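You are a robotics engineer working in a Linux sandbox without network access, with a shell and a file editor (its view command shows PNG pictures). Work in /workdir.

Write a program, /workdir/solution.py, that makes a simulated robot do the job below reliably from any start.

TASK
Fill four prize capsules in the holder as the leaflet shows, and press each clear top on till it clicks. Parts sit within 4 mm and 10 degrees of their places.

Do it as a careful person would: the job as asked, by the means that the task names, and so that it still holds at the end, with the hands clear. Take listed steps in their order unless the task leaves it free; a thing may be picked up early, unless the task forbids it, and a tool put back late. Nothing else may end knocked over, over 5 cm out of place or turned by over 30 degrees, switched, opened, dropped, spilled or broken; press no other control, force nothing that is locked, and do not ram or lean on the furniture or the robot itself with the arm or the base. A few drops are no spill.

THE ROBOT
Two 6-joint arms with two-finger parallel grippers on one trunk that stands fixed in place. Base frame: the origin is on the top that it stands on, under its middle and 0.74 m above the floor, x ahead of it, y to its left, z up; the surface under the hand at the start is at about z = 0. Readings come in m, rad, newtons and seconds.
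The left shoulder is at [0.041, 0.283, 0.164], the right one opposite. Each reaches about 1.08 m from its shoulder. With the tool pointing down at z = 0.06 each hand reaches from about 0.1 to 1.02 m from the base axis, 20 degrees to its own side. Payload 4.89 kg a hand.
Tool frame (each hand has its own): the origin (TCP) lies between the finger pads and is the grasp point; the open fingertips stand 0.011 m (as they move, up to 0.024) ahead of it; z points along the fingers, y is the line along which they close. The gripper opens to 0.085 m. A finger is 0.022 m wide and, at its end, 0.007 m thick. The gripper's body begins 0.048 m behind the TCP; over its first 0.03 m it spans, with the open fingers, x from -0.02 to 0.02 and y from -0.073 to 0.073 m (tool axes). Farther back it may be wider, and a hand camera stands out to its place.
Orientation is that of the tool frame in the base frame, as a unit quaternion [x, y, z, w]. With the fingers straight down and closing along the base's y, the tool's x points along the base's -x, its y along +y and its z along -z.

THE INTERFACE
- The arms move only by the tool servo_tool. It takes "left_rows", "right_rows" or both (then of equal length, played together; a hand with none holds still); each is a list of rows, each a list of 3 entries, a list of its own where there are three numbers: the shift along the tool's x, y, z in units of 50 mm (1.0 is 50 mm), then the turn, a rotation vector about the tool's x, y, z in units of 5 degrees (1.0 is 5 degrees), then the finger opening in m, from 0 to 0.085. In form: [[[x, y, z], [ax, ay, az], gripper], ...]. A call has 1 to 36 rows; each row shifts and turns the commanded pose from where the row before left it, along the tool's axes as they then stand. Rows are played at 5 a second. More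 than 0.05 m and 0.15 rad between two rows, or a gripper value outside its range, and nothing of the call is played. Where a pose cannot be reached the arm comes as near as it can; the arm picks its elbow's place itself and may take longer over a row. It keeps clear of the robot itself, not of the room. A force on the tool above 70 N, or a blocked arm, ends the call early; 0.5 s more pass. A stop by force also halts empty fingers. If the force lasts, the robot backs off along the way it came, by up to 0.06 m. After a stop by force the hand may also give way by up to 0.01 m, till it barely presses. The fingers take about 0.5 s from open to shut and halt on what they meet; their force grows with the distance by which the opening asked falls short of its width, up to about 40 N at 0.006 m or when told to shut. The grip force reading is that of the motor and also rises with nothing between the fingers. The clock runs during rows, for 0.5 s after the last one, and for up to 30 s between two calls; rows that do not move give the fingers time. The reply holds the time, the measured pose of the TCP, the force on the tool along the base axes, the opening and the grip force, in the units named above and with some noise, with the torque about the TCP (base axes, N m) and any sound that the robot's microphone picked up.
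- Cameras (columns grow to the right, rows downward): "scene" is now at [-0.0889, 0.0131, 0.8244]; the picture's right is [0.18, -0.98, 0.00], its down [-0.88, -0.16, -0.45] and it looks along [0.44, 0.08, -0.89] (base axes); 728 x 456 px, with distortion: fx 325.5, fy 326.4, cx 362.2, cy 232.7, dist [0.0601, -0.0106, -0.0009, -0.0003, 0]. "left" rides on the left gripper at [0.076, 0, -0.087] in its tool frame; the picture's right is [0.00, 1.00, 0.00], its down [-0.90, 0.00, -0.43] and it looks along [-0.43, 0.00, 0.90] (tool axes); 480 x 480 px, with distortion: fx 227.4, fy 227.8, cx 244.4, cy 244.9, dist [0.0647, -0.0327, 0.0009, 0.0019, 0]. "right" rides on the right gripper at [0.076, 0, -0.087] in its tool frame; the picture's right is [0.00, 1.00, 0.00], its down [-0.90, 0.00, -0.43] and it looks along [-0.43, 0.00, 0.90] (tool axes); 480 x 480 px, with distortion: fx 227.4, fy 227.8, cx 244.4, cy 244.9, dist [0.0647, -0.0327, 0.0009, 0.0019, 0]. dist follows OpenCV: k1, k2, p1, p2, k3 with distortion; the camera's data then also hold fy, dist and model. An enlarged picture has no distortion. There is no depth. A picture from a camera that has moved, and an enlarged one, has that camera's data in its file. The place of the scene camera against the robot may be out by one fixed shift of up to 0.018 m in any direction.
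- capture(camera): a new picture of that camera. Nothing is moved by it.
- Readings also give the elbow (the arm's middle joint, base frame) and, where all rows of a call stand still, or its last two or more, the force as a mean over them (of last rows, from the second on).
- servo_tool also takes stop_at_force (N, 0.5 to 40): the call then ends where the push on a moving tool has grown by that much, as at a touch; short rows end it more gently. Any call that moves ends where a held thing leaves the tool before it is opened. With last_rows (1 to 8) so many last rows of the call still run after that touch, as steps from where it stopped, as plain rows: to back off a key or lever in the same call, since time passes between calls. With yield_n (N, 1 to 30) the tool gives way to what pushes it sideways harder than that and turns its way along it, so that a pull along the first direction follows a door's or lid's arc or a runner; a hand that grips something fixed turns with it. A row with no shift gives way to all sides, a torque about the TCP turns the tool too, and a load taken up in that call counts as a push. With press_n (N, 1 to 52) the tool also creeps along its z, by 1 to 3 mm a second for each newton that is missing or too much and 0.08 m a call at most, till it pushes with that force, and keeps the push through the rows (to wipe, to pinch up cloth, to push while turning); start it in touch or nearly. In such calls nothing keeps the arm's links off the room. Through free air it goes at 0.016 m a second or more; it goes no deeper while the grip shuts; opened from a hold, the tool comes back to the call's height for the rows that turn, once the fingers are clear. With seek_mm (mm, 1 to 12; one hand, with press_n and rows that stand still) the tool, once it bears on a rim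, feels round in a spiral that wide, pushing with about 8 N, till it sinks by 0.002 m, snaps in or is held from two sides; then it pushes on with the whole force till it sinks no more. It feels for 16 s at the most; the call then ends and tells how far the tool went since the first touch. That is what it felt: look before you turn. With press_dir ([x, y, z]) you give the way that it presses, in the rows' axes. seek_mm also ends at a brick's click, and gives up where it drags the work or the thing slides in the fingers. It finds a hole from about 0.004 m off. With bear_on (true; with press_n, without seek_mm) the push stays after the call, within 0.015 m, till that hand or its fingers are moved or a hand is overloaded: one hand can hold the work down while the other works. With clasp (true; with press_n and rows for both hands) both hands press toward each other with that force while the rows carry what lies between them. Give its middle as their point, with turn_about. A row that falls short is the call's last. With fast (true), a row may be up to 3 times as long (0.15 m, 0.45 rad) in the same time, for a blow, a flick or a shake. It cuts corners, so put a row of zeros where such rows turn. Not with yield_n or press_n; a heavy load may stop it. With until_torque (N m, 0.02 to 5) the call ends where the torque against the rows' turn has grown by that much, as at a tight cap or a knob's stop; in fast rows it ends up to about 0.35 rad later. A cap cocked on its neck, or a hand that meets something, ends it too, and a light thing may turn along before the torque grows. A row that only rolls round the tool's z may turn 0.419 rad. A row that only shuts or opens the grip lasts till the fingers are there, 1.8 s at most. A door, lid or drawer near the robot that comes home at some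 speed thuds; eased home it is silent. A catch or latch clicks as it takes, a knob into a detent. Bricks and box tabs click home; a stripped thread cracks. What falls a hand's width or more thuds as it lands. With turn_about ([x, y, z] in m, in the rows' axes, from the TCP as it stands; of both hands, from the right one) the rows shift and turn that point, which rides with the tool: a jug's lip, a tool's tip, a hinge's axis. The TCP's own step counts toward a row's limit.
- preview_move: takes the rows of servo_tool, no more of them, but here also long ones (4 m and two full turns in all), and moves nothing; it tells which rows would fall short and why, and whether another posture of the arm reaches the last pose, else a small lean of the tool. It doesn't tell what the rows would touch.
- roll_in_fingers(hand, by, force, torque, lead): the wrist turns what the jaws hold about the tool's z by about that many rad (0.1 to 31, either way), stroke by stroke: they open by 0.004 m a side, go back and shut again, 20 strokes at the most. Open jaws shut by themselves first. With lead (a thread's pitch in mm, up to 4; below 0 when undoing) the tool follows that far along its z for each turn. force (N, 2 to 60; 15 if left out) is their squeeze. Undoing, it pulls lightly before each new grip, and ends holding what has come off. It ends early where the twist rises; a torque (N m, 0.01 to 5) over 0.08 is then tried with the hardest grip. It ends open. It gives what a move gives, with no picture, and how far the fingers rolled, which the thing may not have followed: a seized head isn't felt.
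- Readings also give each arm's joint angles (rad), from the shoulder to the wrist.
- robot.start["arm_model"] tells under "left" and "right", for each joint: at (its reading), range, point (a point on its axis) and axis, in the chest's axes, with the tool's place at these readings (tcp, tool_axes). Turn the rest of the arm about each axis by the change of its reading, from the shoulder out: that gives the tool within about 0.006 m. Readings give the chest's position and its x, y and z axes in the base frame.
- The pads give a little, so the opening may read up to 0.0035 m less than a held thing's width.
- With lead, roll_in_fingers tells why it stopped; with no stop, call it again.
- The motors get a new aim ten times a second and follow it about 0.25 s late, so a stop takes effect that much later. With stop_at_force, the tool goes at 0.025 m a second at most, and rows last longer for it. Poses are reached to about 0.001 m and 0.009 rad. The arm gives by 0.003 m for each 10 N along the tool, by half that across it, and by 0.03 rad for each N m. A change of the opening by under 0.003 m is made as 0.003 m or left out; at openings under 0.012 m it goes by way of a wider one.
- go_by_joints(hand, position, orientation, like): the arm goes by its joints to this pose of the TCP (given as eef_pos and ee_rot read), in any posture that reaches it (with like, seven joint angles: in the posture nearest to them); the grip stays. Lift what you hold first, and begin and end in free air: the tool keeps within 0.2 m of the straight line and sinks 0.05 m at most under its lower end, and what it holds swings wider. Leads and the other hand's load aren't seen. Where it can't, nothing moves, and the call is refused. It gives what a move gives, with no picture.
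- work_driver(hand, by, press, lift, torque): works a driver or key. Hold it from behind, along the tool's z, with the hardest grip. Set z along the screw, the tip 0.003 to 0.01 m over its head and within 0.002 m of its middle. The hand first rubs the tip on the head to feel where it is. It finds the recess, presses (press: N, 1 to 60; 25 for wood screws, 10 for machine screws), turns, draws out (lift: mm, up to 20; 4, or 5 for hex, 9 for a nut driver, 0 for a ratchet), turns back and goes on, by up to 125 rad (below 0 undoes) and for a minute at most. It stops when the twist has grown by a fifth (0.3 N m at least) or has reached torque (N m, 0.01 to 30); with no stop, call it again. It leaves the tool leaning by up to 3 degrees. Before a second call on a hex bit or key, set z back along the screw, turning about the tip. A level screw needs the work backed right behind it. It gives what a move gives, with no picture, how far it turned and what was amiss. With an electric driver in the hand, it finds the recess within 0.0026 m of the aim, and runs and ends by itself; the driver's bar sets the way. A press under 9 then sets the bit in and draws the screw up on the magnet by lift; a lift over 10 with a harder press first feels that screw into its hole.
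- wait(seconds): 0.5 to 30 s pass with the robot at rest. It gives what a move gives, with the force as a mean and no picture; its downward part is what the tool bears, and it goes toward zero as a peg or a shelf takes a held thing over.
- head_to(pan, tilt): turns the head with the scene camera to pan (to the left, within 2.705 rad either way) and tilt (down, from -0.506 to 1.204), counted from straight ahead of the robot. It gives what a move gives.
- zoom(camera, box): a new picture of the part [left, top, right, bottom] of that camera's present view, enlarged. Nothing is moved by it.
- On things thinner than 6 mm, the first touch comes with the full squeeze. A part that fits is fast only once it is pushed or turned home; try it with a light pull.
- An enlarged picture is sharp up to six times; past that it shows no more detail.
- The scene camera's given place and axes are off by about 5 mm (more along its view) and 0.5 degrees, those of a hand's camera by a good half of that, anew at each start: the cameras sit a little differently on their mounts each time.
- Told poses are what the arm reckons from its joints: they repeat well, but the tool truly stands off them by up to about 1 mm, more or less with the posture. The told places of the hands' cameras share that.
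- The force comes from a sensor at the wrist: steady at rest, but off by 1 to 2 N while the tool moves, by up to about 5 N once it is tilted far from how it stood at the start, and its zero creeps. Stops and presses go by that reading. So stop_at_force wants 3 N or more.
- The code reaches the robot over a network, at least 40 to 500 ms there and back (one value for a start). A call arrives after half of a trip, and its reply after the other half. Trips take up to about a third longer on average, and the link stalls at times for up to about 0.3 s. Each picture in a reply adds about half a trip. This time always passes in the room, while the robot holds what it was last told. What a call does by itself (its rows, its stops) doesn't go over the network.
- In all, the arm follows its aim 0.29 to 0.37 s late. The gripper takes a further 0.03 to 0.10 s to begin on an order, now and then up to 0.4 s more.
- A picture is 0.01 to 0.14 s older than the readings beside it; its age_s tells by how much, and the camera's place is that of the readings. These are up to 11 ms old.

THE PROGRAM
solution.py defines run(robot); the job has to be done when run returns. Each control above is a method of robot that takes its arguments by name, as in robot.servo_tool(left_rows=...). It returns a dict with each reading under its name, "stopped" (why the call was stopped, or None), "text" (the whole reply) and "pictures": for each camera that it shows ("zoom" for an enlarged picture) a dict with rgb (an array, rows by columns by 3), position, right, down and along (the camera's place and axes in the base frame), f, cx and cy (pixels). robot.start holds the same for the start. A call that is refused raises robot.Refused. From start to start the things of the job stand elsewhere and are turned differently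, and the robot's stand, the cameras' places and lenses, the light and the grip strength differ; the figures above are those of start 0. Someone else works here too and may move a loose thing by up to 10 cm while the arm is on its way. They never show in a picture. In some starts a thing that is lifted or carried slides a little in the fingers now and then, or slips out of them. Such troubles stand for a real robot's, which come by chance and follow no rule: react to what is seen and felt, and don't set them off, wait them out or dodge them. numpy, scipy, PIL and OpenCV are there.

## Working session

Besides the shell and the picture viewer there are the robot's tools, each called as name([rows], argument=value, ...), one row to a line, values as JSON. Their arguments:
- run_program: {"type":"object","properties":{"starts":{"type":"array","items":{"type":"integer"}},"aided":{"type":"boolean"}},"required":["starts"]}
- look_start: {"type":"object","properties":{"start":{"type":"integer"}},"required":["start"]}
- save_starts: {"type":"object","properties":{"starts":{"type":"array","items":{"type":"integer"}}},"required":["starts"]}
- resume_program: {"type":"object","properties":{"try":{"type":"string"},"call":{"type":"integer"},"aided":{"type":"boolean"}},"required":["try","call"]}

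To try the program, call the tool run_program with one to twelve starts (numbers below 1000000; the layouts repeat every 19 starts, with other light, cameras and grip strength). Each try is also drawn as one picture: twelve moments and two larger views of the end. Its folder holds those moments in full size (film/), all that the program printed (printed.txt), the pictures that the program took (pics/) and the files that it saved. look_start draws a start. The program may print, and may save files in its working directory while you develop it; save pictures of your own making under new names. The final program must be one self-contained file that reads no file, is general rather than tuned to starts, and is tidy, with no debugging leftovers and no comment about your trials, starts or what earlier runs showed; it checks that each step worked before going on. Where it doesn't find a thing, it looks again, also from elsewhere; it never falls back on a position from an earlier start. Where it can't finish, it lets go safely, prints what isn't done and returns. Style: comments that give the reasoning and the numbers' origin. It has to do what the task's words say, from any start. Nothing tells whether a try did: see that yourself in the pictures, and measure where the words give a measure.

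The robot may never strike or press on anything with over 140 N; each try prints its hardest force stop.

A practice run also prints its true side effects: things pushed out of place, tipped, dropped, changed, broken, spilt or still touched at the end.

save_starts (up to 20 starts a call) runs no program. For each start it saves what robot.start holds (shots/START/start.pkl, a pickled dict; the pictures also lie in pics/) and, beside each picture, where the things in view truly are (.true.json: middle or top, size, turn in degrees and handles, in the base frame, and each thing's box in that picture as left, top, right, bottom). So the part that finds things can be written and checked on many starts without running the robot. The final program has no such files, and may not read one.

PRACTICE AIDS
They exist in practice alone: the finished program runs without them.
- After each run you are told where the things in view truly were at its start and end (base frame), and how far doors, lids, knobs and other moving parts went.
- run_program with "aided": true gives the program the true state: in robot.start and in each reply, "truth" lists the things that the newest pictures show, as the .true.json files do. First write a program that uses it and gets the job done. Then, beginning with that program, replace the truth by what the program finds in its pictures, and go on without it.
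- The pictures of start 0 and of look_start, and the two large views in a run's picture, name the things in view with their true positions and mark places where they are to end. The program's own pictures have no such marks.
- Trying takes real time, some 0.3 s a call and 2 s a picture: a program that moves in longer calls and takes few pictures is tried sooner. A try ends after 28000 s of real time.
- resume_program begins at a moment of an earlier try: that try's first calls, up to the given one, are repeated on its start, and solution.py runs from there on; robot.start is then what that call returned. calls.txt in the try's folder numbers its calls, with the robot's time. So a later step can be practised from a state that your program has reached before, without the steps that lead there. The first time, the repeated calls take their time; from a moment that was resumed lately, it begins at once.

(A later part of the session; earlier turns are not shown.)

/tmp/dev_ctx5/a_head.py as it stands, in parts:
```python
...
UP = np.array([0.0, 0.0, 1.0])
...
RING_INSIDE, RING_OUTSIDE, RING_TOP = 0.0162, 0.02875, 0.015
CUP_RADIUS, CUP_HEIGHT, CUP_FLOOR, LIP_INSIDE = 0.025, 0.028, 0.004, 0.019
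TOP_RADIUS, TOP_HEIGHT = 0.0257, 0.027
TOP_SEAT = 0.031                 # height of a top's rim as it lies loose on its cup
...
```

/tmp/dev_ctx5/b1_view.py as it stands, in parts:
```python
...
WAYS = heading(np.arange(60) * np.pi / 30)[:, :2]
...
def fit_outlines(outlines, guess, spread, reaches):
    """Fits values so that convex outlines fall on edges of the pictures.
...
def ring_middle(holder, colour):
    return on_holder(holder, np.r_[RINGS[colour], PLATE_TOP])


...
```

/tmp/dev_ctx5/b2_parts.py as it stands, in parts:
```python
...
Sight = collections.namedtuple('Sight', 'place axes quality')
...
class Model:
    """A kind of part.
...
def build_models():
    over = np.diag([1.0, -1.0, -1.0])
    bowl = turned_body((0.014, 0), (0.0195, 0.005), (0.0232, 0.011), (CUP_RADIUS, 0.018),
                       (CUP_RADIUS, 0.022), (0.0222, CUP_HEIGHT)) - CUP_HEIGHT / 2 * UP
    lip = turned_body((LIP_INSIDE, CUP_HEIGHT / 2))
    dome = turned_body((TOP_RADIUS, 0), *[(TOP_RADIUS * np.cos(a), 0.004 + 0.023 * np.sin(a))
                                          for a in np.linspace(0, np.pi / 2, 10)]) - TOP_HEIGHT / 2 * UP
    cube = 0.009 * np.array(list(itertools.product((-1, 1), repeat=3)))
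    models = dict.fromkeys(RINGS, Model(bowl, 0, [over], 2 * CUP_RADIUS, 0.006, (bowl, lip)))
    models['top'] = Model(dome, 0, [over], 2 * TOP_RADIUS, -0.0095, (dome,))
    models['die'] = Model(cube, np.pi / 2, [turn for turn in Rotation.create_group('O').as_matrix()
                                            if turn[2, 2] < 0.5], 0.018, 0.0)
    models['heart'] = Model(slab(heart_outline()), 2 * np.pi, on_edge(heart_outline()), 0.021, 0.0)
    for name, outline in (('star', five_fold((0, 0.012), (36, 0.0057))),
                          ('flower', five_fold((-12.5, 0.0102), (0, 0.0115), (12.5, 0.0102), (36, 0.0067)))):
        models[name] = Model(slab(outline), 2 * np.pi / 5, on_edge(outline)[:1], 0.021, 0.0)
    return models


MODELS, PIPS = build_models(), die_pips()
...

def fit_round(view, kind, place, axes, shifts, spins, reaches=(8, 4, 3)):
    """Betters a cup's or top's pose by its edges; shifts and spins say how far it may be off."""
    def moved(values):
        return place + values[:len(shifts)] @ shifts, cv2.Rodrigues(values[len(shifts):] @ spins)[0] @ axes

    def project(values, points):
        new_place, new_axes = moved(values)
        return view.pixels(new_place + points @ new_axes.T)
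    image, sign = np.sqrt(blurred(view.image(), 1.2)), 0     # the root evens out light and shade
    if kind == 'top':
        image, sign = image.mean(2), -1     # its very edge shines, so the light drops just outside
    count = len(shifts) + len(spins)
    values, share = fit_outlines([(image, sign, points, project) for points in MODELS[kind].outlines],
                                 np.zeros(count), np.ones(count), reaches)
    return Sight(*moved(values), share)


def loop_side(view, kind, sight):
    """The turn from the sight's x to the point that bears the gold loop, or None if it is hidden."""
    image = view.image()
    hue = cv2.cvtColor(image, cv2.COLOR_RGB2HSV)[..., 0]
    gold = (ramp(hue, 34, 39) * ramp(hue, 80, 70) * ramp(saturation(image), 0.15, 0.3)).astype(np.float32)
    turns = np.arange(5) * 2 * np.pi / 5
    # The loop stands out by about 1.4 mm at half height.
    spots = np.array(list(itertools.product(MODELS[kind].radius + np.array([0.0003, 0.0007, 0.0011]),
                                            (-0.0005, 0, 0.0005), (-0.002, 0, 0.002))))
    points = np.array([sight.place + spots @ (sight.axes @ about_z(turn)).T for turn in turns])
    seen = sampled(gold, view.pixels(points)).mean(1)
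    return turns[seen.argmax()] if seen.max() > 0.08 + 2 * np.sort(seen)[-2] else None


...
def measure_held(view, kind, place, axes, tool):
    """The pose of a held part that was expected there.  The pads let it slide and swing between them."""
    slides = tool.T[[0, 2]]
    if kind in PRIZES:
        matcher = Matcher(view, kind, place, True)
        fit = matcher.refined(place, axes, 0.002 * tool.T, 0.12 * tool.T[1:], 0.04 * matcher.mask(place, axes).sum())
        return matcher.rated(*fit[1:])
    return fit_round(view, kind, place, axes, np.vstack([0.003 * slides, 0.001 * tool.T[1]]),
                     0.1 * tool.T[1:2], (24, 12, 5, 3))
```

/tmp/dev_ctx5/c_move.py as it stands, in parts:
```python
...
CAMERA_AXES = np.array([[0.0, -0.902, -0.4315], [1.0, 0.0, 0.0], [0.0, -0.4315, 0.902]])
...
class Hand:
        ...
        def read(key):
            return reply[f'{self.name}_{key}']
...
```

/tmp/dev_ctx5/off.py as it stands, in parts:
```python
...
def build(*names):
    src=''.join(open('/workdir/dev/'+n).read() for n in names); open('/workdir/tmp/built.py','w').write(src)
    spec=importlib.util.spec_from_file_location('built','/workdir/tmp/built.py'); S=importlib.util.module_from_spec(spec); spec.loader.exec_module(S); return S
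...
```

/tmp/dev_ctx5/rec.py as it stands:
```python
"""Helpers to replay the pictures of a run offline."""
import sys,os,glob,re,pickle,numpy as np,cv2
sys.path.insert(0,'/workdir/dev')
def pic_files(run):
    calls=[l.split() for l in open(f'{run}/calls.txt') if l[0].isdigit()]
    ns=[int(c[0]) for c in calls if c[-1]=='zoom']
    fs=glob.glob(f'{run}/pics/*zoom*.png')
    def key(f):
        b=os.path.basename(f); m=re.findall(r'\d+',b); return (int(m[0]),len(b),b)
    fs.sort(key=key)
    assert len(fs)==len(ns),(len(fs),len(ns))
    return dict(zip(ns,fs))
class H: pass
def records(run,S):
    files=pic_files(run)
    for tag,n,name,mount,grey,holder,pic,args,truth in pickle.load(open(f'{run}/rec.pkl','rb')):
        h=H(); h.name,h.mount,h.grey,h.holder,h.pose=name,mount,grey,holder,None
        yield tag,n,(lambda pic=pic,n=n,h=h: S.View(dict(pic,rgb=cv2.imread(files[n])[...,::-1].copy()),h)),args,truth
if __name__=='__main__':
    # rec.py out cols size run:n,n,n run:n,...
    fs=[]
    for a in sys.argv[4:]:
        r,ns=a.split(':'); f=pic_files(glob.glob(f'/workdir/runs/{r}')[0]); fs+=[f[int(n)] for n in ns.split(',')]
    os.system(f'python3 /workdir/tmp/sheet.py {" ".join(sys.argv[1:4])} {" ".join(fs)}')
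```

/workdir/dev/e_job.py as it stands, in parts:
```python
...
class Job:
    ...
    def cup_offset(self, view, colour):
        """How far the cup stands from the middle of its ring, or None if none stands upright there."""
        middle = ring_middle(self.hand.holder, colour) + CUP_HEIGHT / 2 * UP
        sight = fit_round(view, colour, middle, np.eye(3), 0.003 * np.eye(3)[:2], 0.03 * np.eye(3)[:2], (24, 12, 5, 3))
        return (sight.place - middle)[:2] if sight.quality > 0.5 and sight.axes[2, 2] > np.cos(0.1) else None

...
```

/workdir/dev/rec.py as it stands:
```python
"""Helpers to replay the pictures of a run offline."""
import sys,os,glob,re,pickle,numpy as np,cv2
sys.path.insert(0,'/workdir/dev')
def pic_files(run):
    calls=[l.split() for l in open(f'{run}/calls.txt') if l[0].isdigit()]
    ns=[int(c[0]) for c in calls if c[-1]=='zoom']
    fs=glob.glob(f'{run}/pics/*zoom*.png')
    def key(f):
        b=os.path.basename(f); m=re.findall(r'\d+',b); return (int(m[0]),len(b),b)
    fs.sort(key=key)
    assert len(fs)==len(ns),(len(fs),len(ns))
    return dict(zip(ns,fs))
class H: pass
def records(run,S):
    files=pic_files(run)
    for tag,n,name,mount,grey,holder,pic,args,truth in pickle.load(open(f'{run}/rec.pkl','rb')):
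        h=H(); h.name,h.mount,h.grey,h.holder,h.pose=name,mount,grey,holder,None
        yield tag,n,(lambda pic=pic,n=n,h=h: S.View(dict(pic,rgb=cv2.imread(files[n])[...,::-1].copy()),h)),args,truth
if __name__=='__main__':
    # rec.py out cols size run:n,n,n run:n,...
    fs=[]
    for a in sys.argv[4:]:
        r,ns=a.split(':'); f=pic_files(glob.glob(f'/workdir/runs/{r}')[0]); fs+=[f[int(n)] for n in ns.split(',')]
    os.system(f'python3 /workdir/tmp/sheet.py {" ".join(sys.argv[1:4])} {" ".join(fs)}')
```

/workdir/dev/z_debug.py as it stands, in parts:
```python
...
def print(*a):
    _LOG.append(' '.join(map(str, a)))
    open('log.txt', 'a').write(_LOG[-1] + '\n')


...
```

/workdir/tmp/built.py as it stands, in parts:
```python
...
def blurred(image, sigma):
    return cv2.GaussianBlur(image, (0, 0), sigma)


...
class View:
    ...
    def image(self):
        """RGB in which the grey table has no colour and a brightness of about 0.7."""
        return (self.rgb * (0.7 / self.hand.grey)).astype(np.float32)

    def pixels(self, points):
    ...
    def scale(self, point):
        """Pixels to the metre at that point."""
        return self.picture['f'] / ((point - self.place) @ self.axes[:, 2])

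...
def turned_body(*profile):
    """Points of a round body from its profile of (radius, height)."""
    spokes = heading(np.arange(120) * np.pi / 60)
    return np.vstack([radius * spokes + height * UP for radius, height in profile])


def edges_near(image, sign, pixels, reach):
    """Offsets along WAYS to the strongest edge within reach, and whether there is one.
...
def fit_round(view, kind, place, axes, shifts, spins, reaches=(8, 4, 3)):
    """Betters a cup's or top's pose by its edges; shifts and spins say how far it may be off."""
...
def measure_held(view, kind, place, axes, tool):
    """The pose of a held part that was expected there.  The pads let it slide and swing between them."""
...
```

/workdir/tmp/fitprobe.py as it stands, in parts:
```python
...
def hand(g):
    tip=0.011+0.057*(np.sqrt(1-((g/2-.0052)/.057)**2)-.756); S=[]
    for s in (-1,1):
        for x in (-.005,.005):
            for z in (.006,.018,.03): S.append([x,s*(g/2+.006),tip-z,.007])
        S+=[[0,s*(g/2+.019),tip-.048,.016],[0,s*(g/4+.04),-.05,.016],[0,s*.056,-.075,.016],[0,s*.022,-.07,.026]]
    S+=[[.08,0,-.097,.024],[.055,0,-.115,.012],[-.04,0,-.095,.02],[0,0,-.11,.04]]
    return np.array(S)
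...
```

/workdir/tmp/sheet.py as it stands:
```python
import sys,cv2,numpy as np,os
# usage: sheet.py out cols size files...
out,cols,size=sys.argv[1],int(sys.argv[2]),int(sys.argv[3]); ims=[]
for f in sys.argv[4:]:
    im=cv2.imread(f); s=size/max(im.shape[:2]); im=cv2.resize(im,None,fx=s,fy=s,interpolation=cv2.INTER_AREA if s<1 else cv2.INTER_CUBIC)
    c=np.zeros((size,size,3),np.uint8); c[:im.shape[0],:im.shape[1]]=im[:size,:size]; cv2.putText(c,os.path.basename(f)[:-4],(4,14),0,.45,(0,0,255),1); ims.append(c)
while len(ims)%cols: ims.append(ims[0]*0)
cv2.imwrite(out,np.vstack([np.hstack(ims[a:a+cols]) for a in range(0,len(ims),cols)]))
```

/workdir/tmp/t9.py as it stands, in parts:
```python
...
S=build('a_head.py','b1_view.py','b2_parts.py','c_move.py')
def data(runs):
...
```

View /workdir/tmp/a.png

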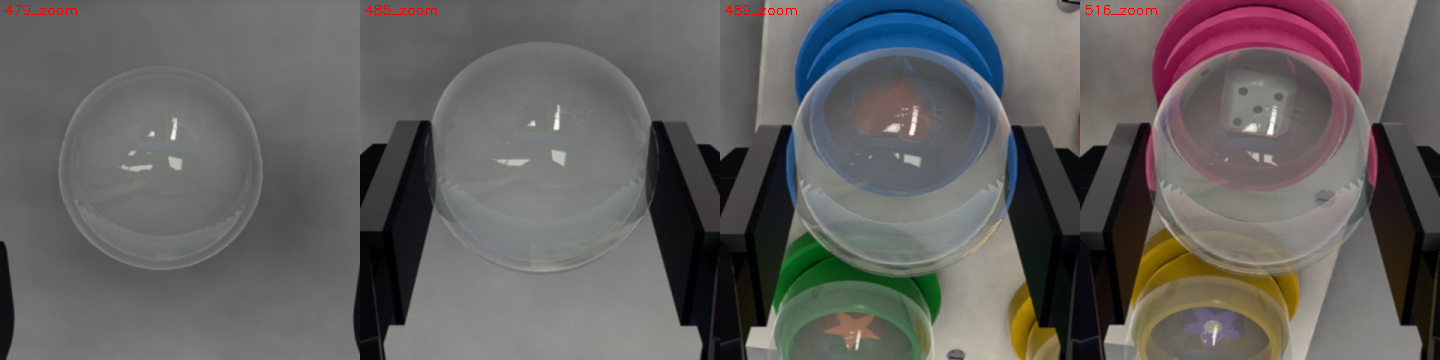

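```bash
cd /workdir && cat > tmp/t10.py <<'EOF'
import sys; sys.path.insert(0,'/workdir/tmp')
from t9 import *
D=[d for d in data(glob.glob('/workdir/runs/028_*')) if d[1]=='top']
def trial(R,skirt,H,rim=None):
    dome=S.turned_body((rim or R,0),*[(R*np.cos(a),skirt+(H-skirt)*np.sin(a)) for a in np.linspace(0,np.pi/2,14)])-0.0135*S.UP
    S.MODELS['top'].outlines=(dome,); E={}
    for tag,k,v,args,c,A,run,n in D:
        if tag=='lie': r=S.fit_round(v,args[0],c,np.eye(3),0.003*np.eye(3)[:2],S.NONE)
        else: r=S.measure_held(v,'top',c,np.eye(3),args[3])
        E.setdefault(tag,[]).append(np.r_[(r.place-c)@A*1e3,np.degrees(np.arccos(min(1,r.axes[2,2]))),r.quality])
    print(R,skirt,H,rim,*[f'{k} {np.mean(e,0).round(2)} {np.std(e,0).round(2)[:3]}' for k,e in E.items()],flush=True)
for a in [(0.0257,0.004,0.027),(0.0257,0.0055,0.027),(0.0257,0.007,0.027),(0.026,0.004,0.027),(0.0255,0.007,0.027),(0.0255,0.0055,0.027),(0.0257,0.005,0.028)]: trial(*a)
EOF
python3 tmp/t10.py; grep -h " held " runs/02[168]_*/log.txt | python3 -c "
import sys,re
for l in sys.stdin:
    m=re.search(r'exp err \[(.*?)\].*tilt (\d+)/(\d+)',l)
    if m and (max(abs(float(x)) for x in m.group(1).split(','))>2.6 or abs(int(m.group(2))-int(m.group(3)))>5): print(l.strip()[:175])
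"
```

```text
0.0257 0.004 0.027 None lie [-0.55  0.04 -0.    0.    0.57] [0.5  0.52 0.  ] held [-0.02 -0.13 -0.97  1.56  0.69] [0.91 0.49 1.14]
0.0257 0.0055 0.027 None lie [-0.48  0.01  0.    0.    0.88] [0.71 0.56 0.  ] held [-0.24 -0.14 -0.47  1.16  0.79] [0.74 0.53 0.72]
0.0257 0.007 0.027 None lie [-0.22  0.03  0.    0.    0.74] [0.72 0.51 0.  ] held [-0.59 -0.14  0.33  0.75  0.84] [0.68 0.54 0.5 ]
0.026 0.004 0.027 None lie [-0.69  0.04 -0.    0.    0.78] [0.68 0.52 0.  ] held [-0.59 -0.12 -0.38  1.49  0.72] [0.79 0.49 0.83]
0.0255 0.007 0.027 None lie [-0.15  0.01  0.    0.    0.91] [0.73 0.57 0.  ] held [-0.12 -0.15 -0.29  0.6   0.85] [0.7  0.55 0.58]
0.0255 0.0055 0.027 None lie [-0.34  0.03 -0.    0.    0.6 ] [0.52 0.52 0.  ] held [ 0.18 -0.15 -0.96  1.11  0.77] [0.81 0.53 0.92]
0.0257 0.005 0.028 None lie [-0.44  0.01  0.    0.    0.91] [0.73 0.56 0.  ] held [-0.36 -0.13 -0.21  0.75  0.72] [0.73 0.48 0.7 ]
[86 136s]  held yellow q 0.40 moved [-0.5, 0.2, -3.1] err [1.3, 0.8, -1.6] tilt 1/0 | exp err [0.8, 0.4, -4.7] tilt 1/0 gap 0.0486 18.5
[142 219s]  held blue q 0.40 moved [-0.8, 0.1, -3.3] err [0.8, 0.1, -3.0] tilt 3/1 | exp err [-0.0, -0.0, -6.4] tilt 1/1 gap 0.0489 17.3
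[179 270s]  held pink q 0.35 moved [0.5, -0.1, 1.3] err [-9.4, -0.6, -1.0] tilt 1/0 | exp err [-8.9, -0.5, 0.3] tilt 0/0 gap 0.0489 17.1
[182 272s]  held pink q 0.42 moved [0.1, -0.1, 1.6] err [-8.7, 0.1, -1.4] tilt 2/0 | exp err [-8.6, 0.2, 0.1] tilt 0/0 gap 0.0489 17.5
[198 293s]  held pink q 0.40 moved [0.5, -0.4, 0.6] err [-9.7, -0.5, -1.1] tilt 1/0 | exp err [-9.2, -0.1, -0.5] tilt 0/0 gap 0.0489 17.2
[201 295s]  held pink q 0.40 moved [0.2, -0.2, 1.0] err [-8.8, -0.5, -0.8] tilt 3/0 | exp err [-8.6, -0.2, 0.2] tilt 0/0 gap 0.0489 17.6
[217 316s]  held pink q 0.38 moved [0.7, -0.2, -0.0] err [-10.7, -0.4, -0.6] tilt 1/0 | exp err [-10.0, -0.2, -0.6] tilt 0/0 gap 0.0491 17.2
[220 317s]  held pink q 0.38 moved [0.4, -0.2, 0.5] err [-10.1, 0.0, -0.8] tilt 1/0 | exp err [-9.7, 0.3, -0.3] tilt 0/0 gap 0.0491 17.2
[238 342s]  held pink q 0.43 moved [0.9, -0.3, 1.0] err [-10.2, 0.2, -1.2] tilt 1/0 | exp err [-9.3, 0.5, -0.2] tilt 0/0 gap 0.0497 18.6
[241 343s]  held pink q 0.40 moved [0.1, -0.3, 1.3] err [-8.9, 0.1, -1.6] tilt 2/0 | exp err [-8.8, 0.4, -0.3] tilt 0/0 gap 0.0497 18.3
[309 439s]  held heart q 0.83 moved [0.2, -0.1, -0.1] err [-0.6, -0.4, 0.3] yaw 179 tilt 0/180 | exp err [-0.3, -0.4, 0.2] yaw 179 tilt 0/180 gap 0.0231 22.6
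[312 441s]  held heart q 0.80 moved [0.0, 0.0, -0.1] err [-0.8, -0.4, 0.0] yaw -180 tilt 0/180 | exp err [-0.8, -0.4, -0.1] yaw 180 tilt 0/180 gap 0.0231 22.1
[515 719s]  held top q 0.67 moved [-2.4, 0.3, -1.5] err [-0.3, 0.0, -4.3] tilt 1/0 | exp err [-1.9, -2.4, -4.8] tilt 0/0 gap 0.0504 17.3
[287 423s]  held heart q 0.79 moved [-0.0, 0.3, -0.1] err [-0.5, -0.7, 0.3] yaw 179 tilt 0/180 | exp err [-0.3, -0.8, 0.2] yaw 180 tilt 0/180 gap 0.0213 18.3
[290 426s]  held heart q 0.83 moved [-0.0, -0.3, -0.1] err [-0.7, -0.3, 0.2] yaw 169 tilt 32/149 | exp err [-1.0, -0.2, 0.2] yaw 170 tilt 32/149 gap 0.0213 18.9
[292 514s]  held star q 0.90 moved [0.2, 0.3, 0.0] err [-1.0, 0.8, 0.3] yaw -180 tilt 0/180 | exp err [-1.0, 0.4, 0.3] yaw 179 tilt 0/180 gap 0.0173 20.4
[295 518s]  held star q 0.86 moved [-0.5, -0.3, -0.1] err [-0.9, -0.1, -1.2] yaw -172 tilt 32/148 | exp err [-1.0, 0.3, -1.6] yaw -172 tilt 32/148 gap 0.0173 20.0
[309 497s]  held top q 0.72 moved [1.5, -0.2, -1.5] err [1.5, 0.1, 1.1] tilt 2/0 | exp err [3.0, 0.3, -0.4] tilt 0/0 gap 0.0504 17.3
[332 530s]  held top q 0.62 moved [1.9, -0.0, -1.4] err [0.8, -0.2, 1.3] tilt 2/0 | exp err [2.7, -0.2, -0.1] tilt 0/0 gap 0.0507 16.9
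[84 171s]  held green q 0.39 moved [-1.1, 0.6, -2.1] err [-0.3, 0.1, -2.2] tilt 1/1 | exp err [0.7, -0.7, -4.3] tilt 0/1 gap 0.0487 18.1
```

```bash
cd /workdir && grep -l "held pink q 0.35" runs/*/log.txt; f=$(grep -l "held pink q 0.35" runs/*/log.txt); awk -F'[][ ]' '($2>=165 && $2<=262) || /^pink/' $f | cut -c1-170; grep -l "held blue q 0.40 moved .-0.8" runs/*/log.txt; r=$(basename $(dirname $f)); python3 dev/rec.py tmp/a.png 4 360 $r:173,179,182,192
```

```text
runs/021_start7/log.txt
[165 253s]  put short 0.6 [0.1, -0.6, -0.1] [0.248, -0.058, 0.038, 0.0, 0.0]
[170 258s]  cup pink None err [-0.5, 0.1, 0.0] tilt 0/0
[173 260s]  lie pink r [0.239, -0.059, 0.022] q 0.54 err [-8.7, -0.6, -0.0] tilt 0/0
[173 260s] pick pink right [0.239, -0.059, 0.04, 0.0, 0.0]
[179 270s]  held pink q 0.35 moved [0.5, -0.1, 1.3] err [-9.4, -0.6, -1.0] tilt 1/0 | exp err [-8.9, -0.5, 0.3] tilt 0/0 gap 0.0489 17.1
[182 272s]  held pink q 0.42 moved [0.1, -0.1, 1.6] err [-8.7, 0.1, -1.4] tilt 2/0 | exp err [-8.6, 0.2, 0.1] tilt 0/0 gap 0.0489 17.5
[184 276s]  put short 8.5 [-0.1, 0.4, 8.5] [0.247, -0.058, 0.038, 0.0, 0.0]
[189 281s]  cup pink None err [-0.5, 0.1, 0.0] tilt 0/0
[192 283s]  lie pink r [0.239, -0.058, 0.022] q 0.58 err [-8.7, -0.5, -0.0] tilt 0/0
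[192 283s] pick pink right [0.239, -0.058, 0.04, 0.0, 0.0]
[198 293s]  held pink q 0.40 moved [0.5, -0.4, 0.6] err [-9.7, -0.5, -1.1] tilt 1/0 | exp err [-9.2, -0.1, -0.5] tilt 0/0 gap 0.0489 17.2
[201 295s]  held pink q 0.40 moved [0.2, -0.2, 1.0] err [-8.8, -0.5, -0.8] tilt 3/0 | exp err [-8.6, -0.2, 0.2] tilt 0/0 gap 0.0489 17.6
[203 298s]  put short 8.2 [-0.0, 0.2, 8.2] [0.247, -0.058, 0.039, 0.0, 0.0]
[208 304s]  cup pink None err [-0.5, 0.1, 0.0] tilt 0/0
[211 306s]  lie pink r [0.238, -0.058, 0.022] q 0.55 err [-9.6, -0.2, -0.0] tilt 0/0
[211 306s] pick pink right [0.238, -0.058, 0.04, 0.0, 0.0]
[217 316s]  held pink q 0.38 moved [0.7, -0.2, -0.0] err [-10.7, -0.4, -0.6] tilt 1/0 | exp err [-10.0, -0.2, -0.6] tilt 0/0 gap 0.0491 17.2
[220 317s]  held pink q 0.38 moved [0.4, -0.2, 0.5] err [-10.1, 0.0, -0.8] tilt 1/0 | exp err [-9.7, 0.3, -0.3] tilt 0/0 gap 0.0491 17.2
[222 321s]  put short 8.6 [-0.1, 0.4, 8.6] [0.248, -0.058, 0.038, 0.0, 0.0]
[227 326s]  cup pink None err [-0.5, 0.1, 0.0] tilt 0/0
[230 328s]  lie pink r [0.239, -0.058, 0.022] q 0.59 err [-8.7, -0.2, -0.0] tilt 0/0
[230 328s] pick pink right [0.239, -0.058, 0.04, 0.0, 0.0]
[238 342s]  held pink q 0.43 moved [0.9, -0.3, 1.0] err [-10.2, 0.2, -1.2] tilt 1/0 | exp err [-9.3, 0.5, -0.2] tilt 0/0 gap 0.0497 18.6
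[241 343s]  held pink q 0.40 moved [0.1, -0.3, 1.3] err [-8.9, 0.1, -1.6] tilt 2/0 | exp err [-8.8, 0.4, -0.3] tilt 0/0 gap 0.0497 18.3
[243 347s]  put short 8.6 [0.1, 0.4, 8.6] [0.247, -0.058, 0.039, 0.0, 0.0]
[248 352s]  cup pink [-0.4, -0.3] err [-0.9, -0.2, 0.0] tilt 0/0
[251 355s]  lie heart r [0.419, -0.243, 0.008] q 0.96 err [-0.9, 0.4, 0.0] yaw 1 tilt 0/0
[251 355s] pick heart right [0.419, -0.24, 0.034, -0.04, 0.0]
[257 366s]  held heart q 0.87 moved [0.6, -0.3, -0.1] err [-1.2, -0.8, 0.1] yaw 1 tilt 0/0 | exp err [-0.6, -0.5, 0.0] yaw -0 tilt 0/0 gap 0.0208 17.6
[259 368s]   servo {} stopped in row 9 (right hand): the held thing left the tool; the commanded pose is now the [0.2655, -0.1742, 0.0765] [-0.3, -0.1, -0.4]
[259 368s] RECOVER [0.266, -0.174, 0.076, -0.618, 0.009] stopped in row 9 (right hand): the held thing left the tool; the commanded pose is now the
[262 370s] note 1 top(0.27,-0.42)1.0 top(0.42,-0.00)0.9 flower(0.20,-0.03)0.8 die(0.16,0.09)0.5 top(0.19,-0.29)1.0 top(0.29,-0.28)1.0 star(0.19,-0.41)1.0 heart(0.20,-0.22
runs/021_start7/log.txt
```

View /workdir/tmp/a.png

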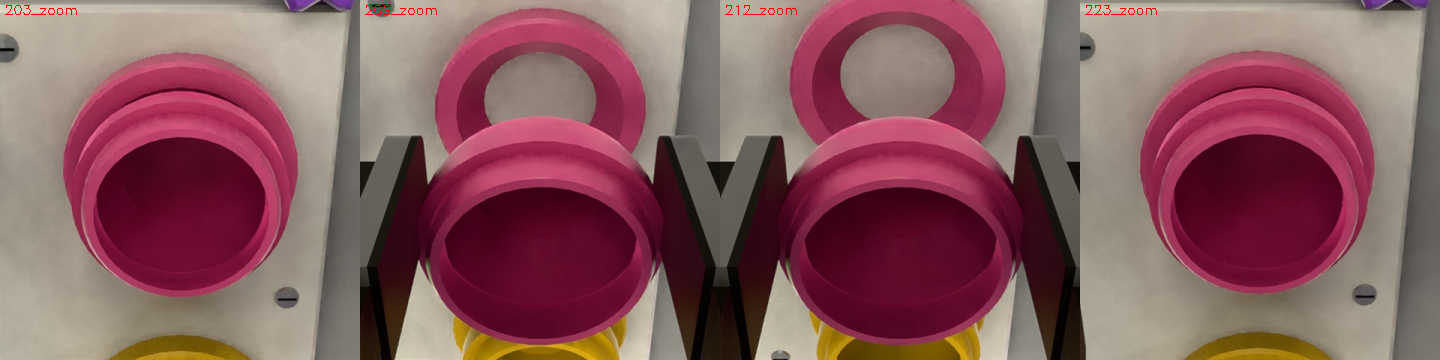

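```bash
cd /workdir && cat > tmp/t11.py <<'EOF'
import sys; sys.path.insert(0,'/workdir/tmp')
from t9 import *
D=[d for d in data(glob.glob('/workdir/runs/028_start1[346]')) if d[1]=='cup']
tiles=[]
for tag,k,v,args,c,A,run,n in [D[i] for i in (0,1,3,4)]:
    r=S.fit_round(v,args[0],c,np.eye(3),0.003*np.eye(3)[:2],S.NONE)
    im=v.rgb.copy(); s=2; im=cv2.resize(im,None,fx=s,fy=s,interpolation=cv2.INTER_CUBIC)
    for o in S.MODELS[args[0]].outlines:
        px=v.pixels(r.place+o); rim=px[(px@S.WAYS.T).argmax(0)]
        for p in rim: cv2.circle(im,tuple(((p+.5)*s-.5).round().astype(int)),2,(255,255,255),-1)
    print(tag,args[0],r.quality,im.shape,v.scale(c)); tiles.append(cv2.resize(im,(800,800),interpolation=cv2.INTER_AREA))
cv2.imwrite('/workdir/tmp/a.png',np.vstack([np.hstack(tiles[:2]),np.hstack(tiles[2:])])[...,::-1])
EOF
python3 tmp/t11.py
```

```text
lie green 0.525 (960, 960, 3) 5550.983647469597
held green 0.35833333333333334 (960, 960, 3) 6428.709562680566
lie yellow 0.3333333333333333 (960, 960, 3) 5569.184526037566
held yellow 0.275 (960, 960, 3) 6395.139870131793
```

View /workdir/tmp/a.png

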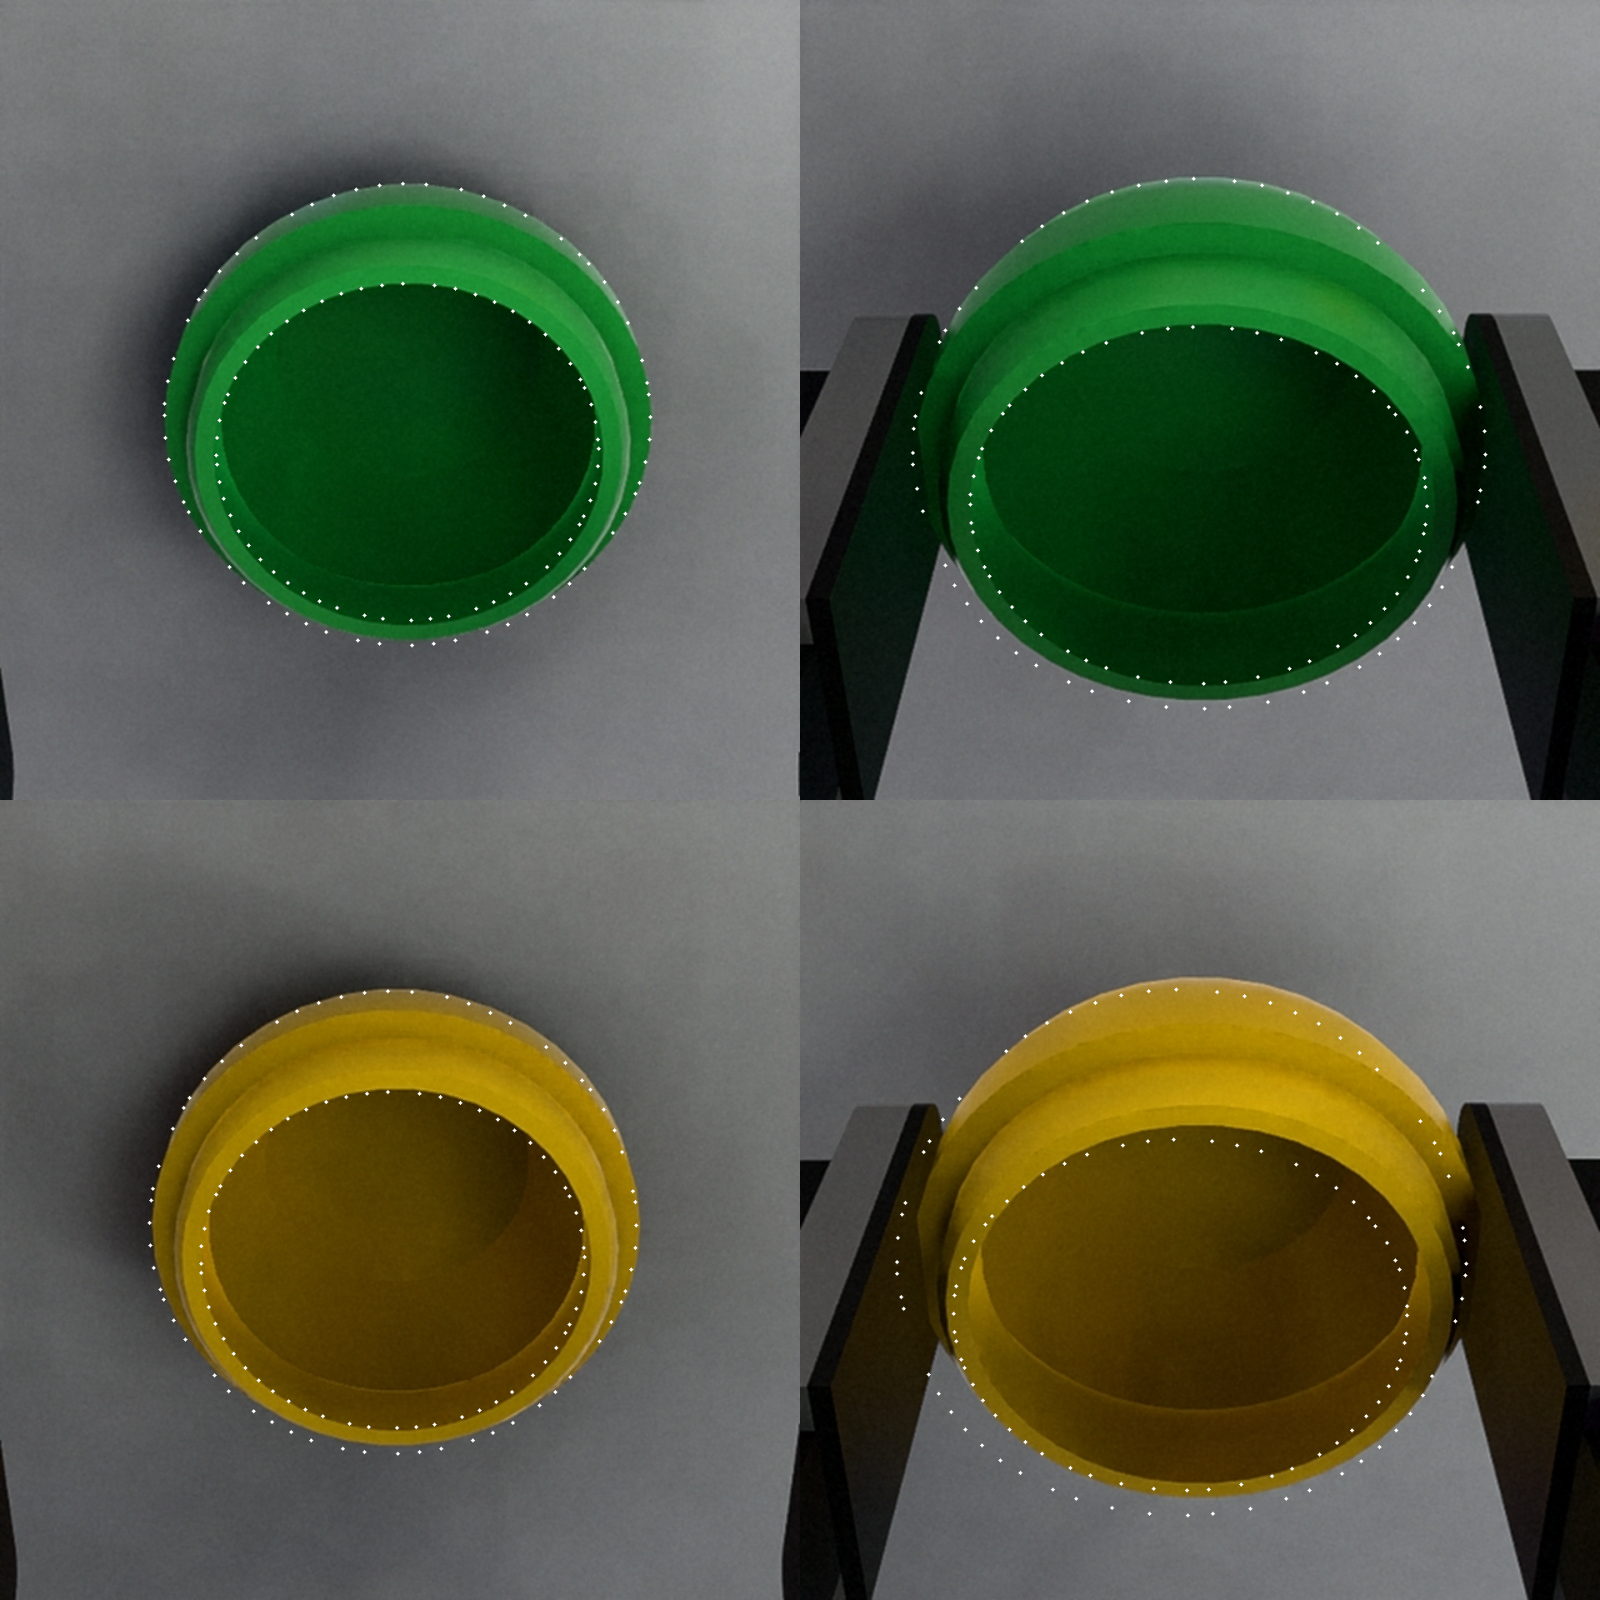

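```bash
cd /workdir && cat > tmp/t12.py <<'EOF'
import sys; sys.path.insert(0,'/workdir/tmp')
from t9 import *
from scipy.optimize import least_squares
D=[d for d in data(glob.glob('/workdir/runs/028_start1[3468]')) if d[1]=='cup'][::2]
IM=[np.sqrt(S.blurred(d[2].image(),1.2)) for d in D]
def outl(p):
    p=p*1e-3
    return (S.turned_body((0.014,0),(p[0],0.005),(p[1],0.011),(p[2],0.016),(p[3],p[4]),(p[5],0.026),(p[6],0.028))-0.014*S.UP, S.turned_body((p[7],0.014)))
p=np.array([19.5,23.2,24.7,25,20,21.5,21,19.2]); X=np.array([d[4] for d in D])
for reach in (12,8,5,4,3):
    M=[]
    for i,d in enumerate(D):
        for j,o in enumerate(outl(p)):
            px=d[2].pixels(X[i]+o); rim=(px@S.WAYS.T).argmax(0); off,f=S.edges_near(IM[i],0,px[rim],reach)
            M.append((i,j,rim[f],S.WAYS[f],((px[rim]*S.WAYS).sum(1)+off)[f]))
    held=np.array([d[0]=='held' for d in D])
    def res(v):
        O=outl(v[:8]); Y=X+v[8:].reshape(-1,3)*1e-3
        return np.concatenate([(D[i][2].pixels(Y[i]+O[j][r])*w).sum(1)-e for i,j,r,w,e in M]+[(Y-[d[4] for d in D])[:,2]*1e3*np.where(held,3,10),(v[:8]-p)*.3])
    r=least_squares(res,np.r_[p,np.zeros(X.size)],loss='cauchy',f_scale=1.0); p=r.x[:8]; X=X+r.x[8:].reshape(-1,3)*1e-3
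    print(reach,p.round(2),(abs(r.fun)<1.5).sum()/(120*len(D)),flush=True)
EOF
python3 tmp/t12.py
```

```text
12 [19.5  23.46 25.03 25.09 18.94 21.5  20.98 19.23] 0.5916666666666667
8 [19.5  23.46 25.04 25.05 19.62 21.5  21.02 19.24] 0.7392361111111111
5 [19.5  23.46 25.04 25.08 19.62 21.5  21.02 19.25] 0.8107638888888888
4 [19.5  23.47 25.04 25.05 20.02 21.5  21.03 19.25] 0.825
3 [19.5  23.48 25.04 25.05 20.19 21.5  21.02 19.25] 0.8322916666666667
```

```bash
cd /workdir && python3 - <<'EOF'
p='dev/b2_parts.py'; s=open(p).read()
def rep(a,b,cnt=1):
    global s
    assert s.count(a)==cnt,(a,s.count(a)); s=s.replace(a,b)
rep('''    bowl = turned_body((0.014, 0), (0.0195, 0.005), (0.0232, 0.011), (CUP_RADIUS, 0.018),
                       (CUP_RADIUS, 0.022), (0.0222, CUP_HEIGHT)) - CUP_HEIGHT / 2 * UP''','''    bowl = turned_body((0.014, 0), (0.0195, 0.005), (0.0235, 0.011), (CUP_RADIUS, 0.016),
                       (CUP_RADIUS, 0.02), (0.021, CUP_HEIGHT)) - CUP_HEIGHT / 2 * UP''')
rep("0.004 + 0.023 * np.sin(a))","0.007 + 0.02 * np.sin(a))")
rep("np.linspace(0, np.pi / 2, 10)","np.linspace(0, np.pi / 2, 14)")
rep("Model(bowl, 0, [over], 2 * CUP_RADIUS, 0.006, (bowl, lip))","Model(bowl, 0, [over], 2 * CUP_RADIUS, 0.006, (bowl, lip))")
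a=s.index('def fit_round'); b=s.index('def loop_side')
s=s[:a]+'''def fit_round(view, kind, place, axes, shifts, spins):
    """Betters a cup's or top's pose by its edges; shifts and spins say how far it may be off."""
    def moved(values):
        return place + values[:len(shifts)] @ shifts, cv2.Rodrigues(values[len(shifts):] @ spins)[0] @ axes

    def project(values, points):
        new_place, new_axes = moved(values)
        return view.pixels(new_place + points @ new_axes.T)
    image = np.sqrt(blurred(view.image(), 1.2))     # the root evens out light and shade
    # A top's very edge shines, so the light drops just outside.  A cup is dark inside its lip.
    edges = [(image.mean(2), -1)] if kind == 'top' else [(image, 0), (image.mean(2), 1)]
    outlines = [(*edge, points, project) for edge, points in zip(edges, MODELS[kind].outlines)]
    count = len(shifts) + len(spins)
    # A wide search can catch at the wrong one of several rims, and a narrow one can miss them all.
    values, share = max((fit_outlines(outlines, np.zeros(count), np.ones(count), (60, 30, 15, 8, 4, 3)[first:])
                         for first in (3, 1, 0)), key=lambda fit: fit[1])
    return Sight(*moved(values), share)


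'''+s[b:]
rep('''                     0.1 * tool.T[1:2], (24, 12, 5, 3))''','''                     0.1 * tool.T[1:2])''')
open(p,'w').write(s)
p='dev/a_head.py'; s=open(p).read()
rep("0.025, 0.028, 0.004, 0.019","0.025, 0.028, 0.004, 0.01925"); rep("0.0257, 0.027","0.0255, 0.027")
open(p,'w').write(s)
p='dev/e_job.py'; s=open(p).read()
rep("0.03 * np.eye(3)[:2], (24, 12, 5, 3))","0.03 * np.eye(3)[:2])")
open(p,'w').write(s)
EOF
cat > tmp/t13.py <<'EOF'
# round fits on recorded views
import sys; sys.path.insert(0,'/workdir/dev')
from off import *; import rec
S=build('a_head.py','b1_view.py','b2_parts.py','c_move.py','d_survey.py')
E={}
for run in [r for a in sys.argv[1:] for r in glob.glob('/workdir/runs/'+a)]:
    for tag,n,view,args,truth in rec.records(run,S):
        if args[0] in S.PRIZES: continue
        v=view(); A=v.told_axes@S.CAMERA_AXES.T
        near=S.ring_middle(v.hand.holder,args[0])+0.014*S.UP if tag=='cup' else args[1]
        c=[a for a in truth if ('top' if args[0]=='top' else 'cup') in a['name']]
        if not c: continue
        t=min(c,key=lambda a:np.linalg.norm(np.array(a['centre'])-near)); c=np.array(t['centre']); c[2]=np.mean(t['foot_top_z'])
        if np.linalg.norm(c-near)>0.02: continue
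        r=S.fit_round(v,args[0],near,np.eye(3),0.003*np.eye(3)[:2],0.03*np.eye(3)[:2]) if tag=='cup' else (S.measure if tag=='lie' else S.measure_held)(v,*args)
        e=np.r_[(r.place-c)@A*1e3,np.degrees(np.arccos(min(1,r.axes[2,2])))-t['tilt'],r.quality]
        E.setdefault((tag,'top' if args[0]=='top' else 'cup'),[]).append(e)
        if abs(e[:3]).max()>2 or abs(e[3])>4 or e[4]<.55: print(run[-10:],n,tag,args[0],e.round(2),((near-c)@A*1e3).round(1))
for k,e in E.items(): print(k,len(e),np.mean(e,0).round(2),np.std(e,0).round(2),np.min(e,0)[4].round(2))
EOF
(python3 tmp/t13.py '028_*' > tmp/m1.txt 2>&1 & sleep 2; python3 tmp/t13.py '021_*' > tmp/m2.txt 2>&1; wait); cat tmp/m1.txt tmp/m2.txt
```

```text
28_start45 420 held top [-2.37 -0.77  2.96  2.61  0.68] [-2.5 -0.   0.3]
28_start15 64 held green [ 0.12 -0.78  0.91  1.92  0.47] [ 0.9  0.2 -0.3]
28_start18 377 lie top [-2.2  -0.55  0.01  0.    0.82] [ 1.3 -0.7 -0. ]
('lie', 'cup') 56 [-0.08  0.03 -0.    0.    0.92] [0.82 0.69 0.12 0.   0.03] 0.75
('held', 'cup') 96 [-0.15 -0.05  0.1   0.16  0.76] [0.7  0.71 0.36 0.24 0.07] 0.47
('cup', 'cup') 130 [0.04 0.06 0.   0.19 0.73] [0.76 0.76 0.   0.1  0.05] 0.57
('lie', 'top') 63 [-0.13  0.   -0.01  0.    0.9 ] [0.75 0.65 0.06 0.   0.04] 0.77
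('held', 'top') 97 [-0.05 -0.14 -0.32  0.68  0.87] [0.76 0.6  0.52 0.71 0.08] 0.57
('lie', 'cup') 62 [-0.02  0.03  0.01  0.    0.9 ] [0.59 0.74 0.07 0.   0.06] 0.59
('held', 'cup') 99 [ 0.   -0.1   0.14  0.17  0.76] [0.73 0.76 0.3  0.14 0.06] 0.58
('cup', 'cup') 116 [-0.01 -0.01 -0.    0.17  0.74] [0.57 0.63 0.   0.11 0.04] 0.64
('lie', 'top') 55 [-0.27  0.06  0.06  0.    0.9 ] [0.62 0.71 0.23 0.   0.05] 0.69
('held', 'top') 87 [ 0.27  0.13 -0.4   0.59  0.87] [0.58 0.6  0.35 0.63 0.08] 0.58
```

```bash
cd /workdir && python3 - <<'EOF'
import glob,re,numpy as np
for run in sorted(glob.glob('runs/028_*')):
    L=open(run+'/log.txt').read().splitlines()
    for i,l in enumerate(L):
        m=re.search(r'pick (heart|star|flower) (\w+) \[(.*)\]',l)
        if not m: continue
        g=np.array(eval(m.group(3)))
        if abs(g[2]-0.034)>.0011 or g[4]: continue
        p=re.search(r'lie \w+ . \[(.*?)\] q \S+ err \[(.*?)\]',L[i-1]); pl=np.array(eval(p.group(1))); er=np.array(eval(p.group(2)))
        h=np.array([np.cos(g[3]),np.sin(g[3])]); s=np.sign((pl-g[:3])[:2]@h); lat=(pl-g[:3])[:2]@(s*np.array([-h[1],h[0]]))
        nx=next(x for x in L[i+1:] if 'servo' not in x)
        r=re.search(r'moved \[(.*?)\].*gap (\S+)',nx)
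        if m.group(1)=='heart' or not r: print(run[-7:],m.group(1),m.group(2),'lean',s,'lat',round(lat*1e3),'err along',round(float(er[:2]@h*s),1),r.groups() if r else nx[:40])
EOF
```

```text
start13 heart right lean 1.0 lat -3 err along 0.5 ('-0.0, 0.3, -0.0', '0.0213')
start14 heart right lean -1.0 lat -3 err along 0.2 heart: the fingers missed the heart
start14 heart right lean -1.0 lat 3 err along -0.4 ('0.6, -0.1, 0.1', '0.0213')
start15 heart right lean -1.0 lat -3 err along 0.1 heart: the fingers missed the heart
start15 heart right lean -1.0 lat -3 err along -0.9 heart: the fingers missed the heart
start15 heart right lean -1.0 lat -3 err along -0.5 ('1.0, 0.0, 0.0', '0.0207')
start16 heart right lean 1.0 lat -3 err along 1.2 ('0.3, -0.4, -0.0', '0.0212')
start17 heart left lean 1.0 lat 3 err along -0.6 ('-0.0, -0.7, -0.4', '0.0204')
start17 heart right lean 1.0 lat 3 err along -0.3 ('-0.0, 0.3, -0.1', '0.0213')
start18 heart left lean -1.0 lat 3 err along 0.3 ('1.0, -0.0, 0.0', '0.0208')
start38 heart right lean -1.0 lat -3 err along -1.3 heart: the fingers missed the heart
start38 heart right lean -1.0 lat -2 err along -0.7 ('0.3, 0.4, -0.0', '0.0213')
_start4 heart right lean 1.0 lat -3 err along -0.5 ('-0.2, 0.2, -0.9', '0.0213')
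start43 heart left lean -1.0 lat 2 err along -0.3 ('0.3, -0.5, -0.0', '0.0212')
start45 heart right lean 1.0 lat 3 err along 1.3 ('0.4, 0.0, 0.1', '0.0211')
```

```bash
cd /workdir && python3 - <<'EOF'
import glob,re,numpy as np
tot=0
for run in sorted(glob.glob('runs/0[12]*')):
    try: L=open(run+'/log.txt').read().splitlines()
    except: continue
    if run[5:8] in ('022','023','024','027'): continue
    tot+=sum(' pick ' in l for l in L)
    for i,l in enumerate(L):
        if 'slipped' in l and not l.startswith('['):
            p=next(x for x in L[i::-1] if ' pick ' in x); c=re.search(r'cal \w+ \d \[(.*?)\]','\n'.join(L)).group(1)
            r=L[i+1]; pose=np.array(eval(re.search(r'RECOVER (\[.*?\])',r).group(1))); g=np.array(eval(re.search(r'(\[[^\[]*\])$',p).group(1))); h=np.array(eval(c))
            print(run[5:],p.split()[3],'dt',int(r.split()[1][:-2])-int(p.split()[1][:-2]),'carried',np.hypot(*(pose-g)[:2]).round(2),'rel holder',(pose[:2]-h[:2]).round(2),'z',pose[2])
print(tot)
EOF
```

```text
021_start11 yellow dt 10 carried 0.0 rel holder [0.12 0.29] z 0.075
021_start11 flower dt 13 carried 0.04 rel holder [0.1  0.12] z 0.076
021_start2 die dt 17 carried 0.19 rel holder [ 0.03 -0.18] z 0.072
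021_start7 heart dt 13 carried 0.17 rel holder [-0.02 -0.07] z 0.076
021_start7 heart dt 9 carried 0.0 rel holder [-0.09 -0.12] z 0.035
021_start7 die dt 12 carried 0.06 rel holder [-0.08  0.16] z 0.079
028_start15 green dt 19 carried 0.26 rel holder [0.13 0.03] z 0.074
028_start15 blue dt 14 carried 0.14 rel holder [-0.05  0.13] z 0.074
028_start17 heart dt 12 carried 0.07 rel holder [-0.06 -0.08] z 0.08
028_start17 top dt 15 carried 0.34 rel holder [-0.06  0.03] z 0.064
028_start18 star dt 15 carried 0.12 rel holder [ 0.06 -0.22] z 0.08
408
```

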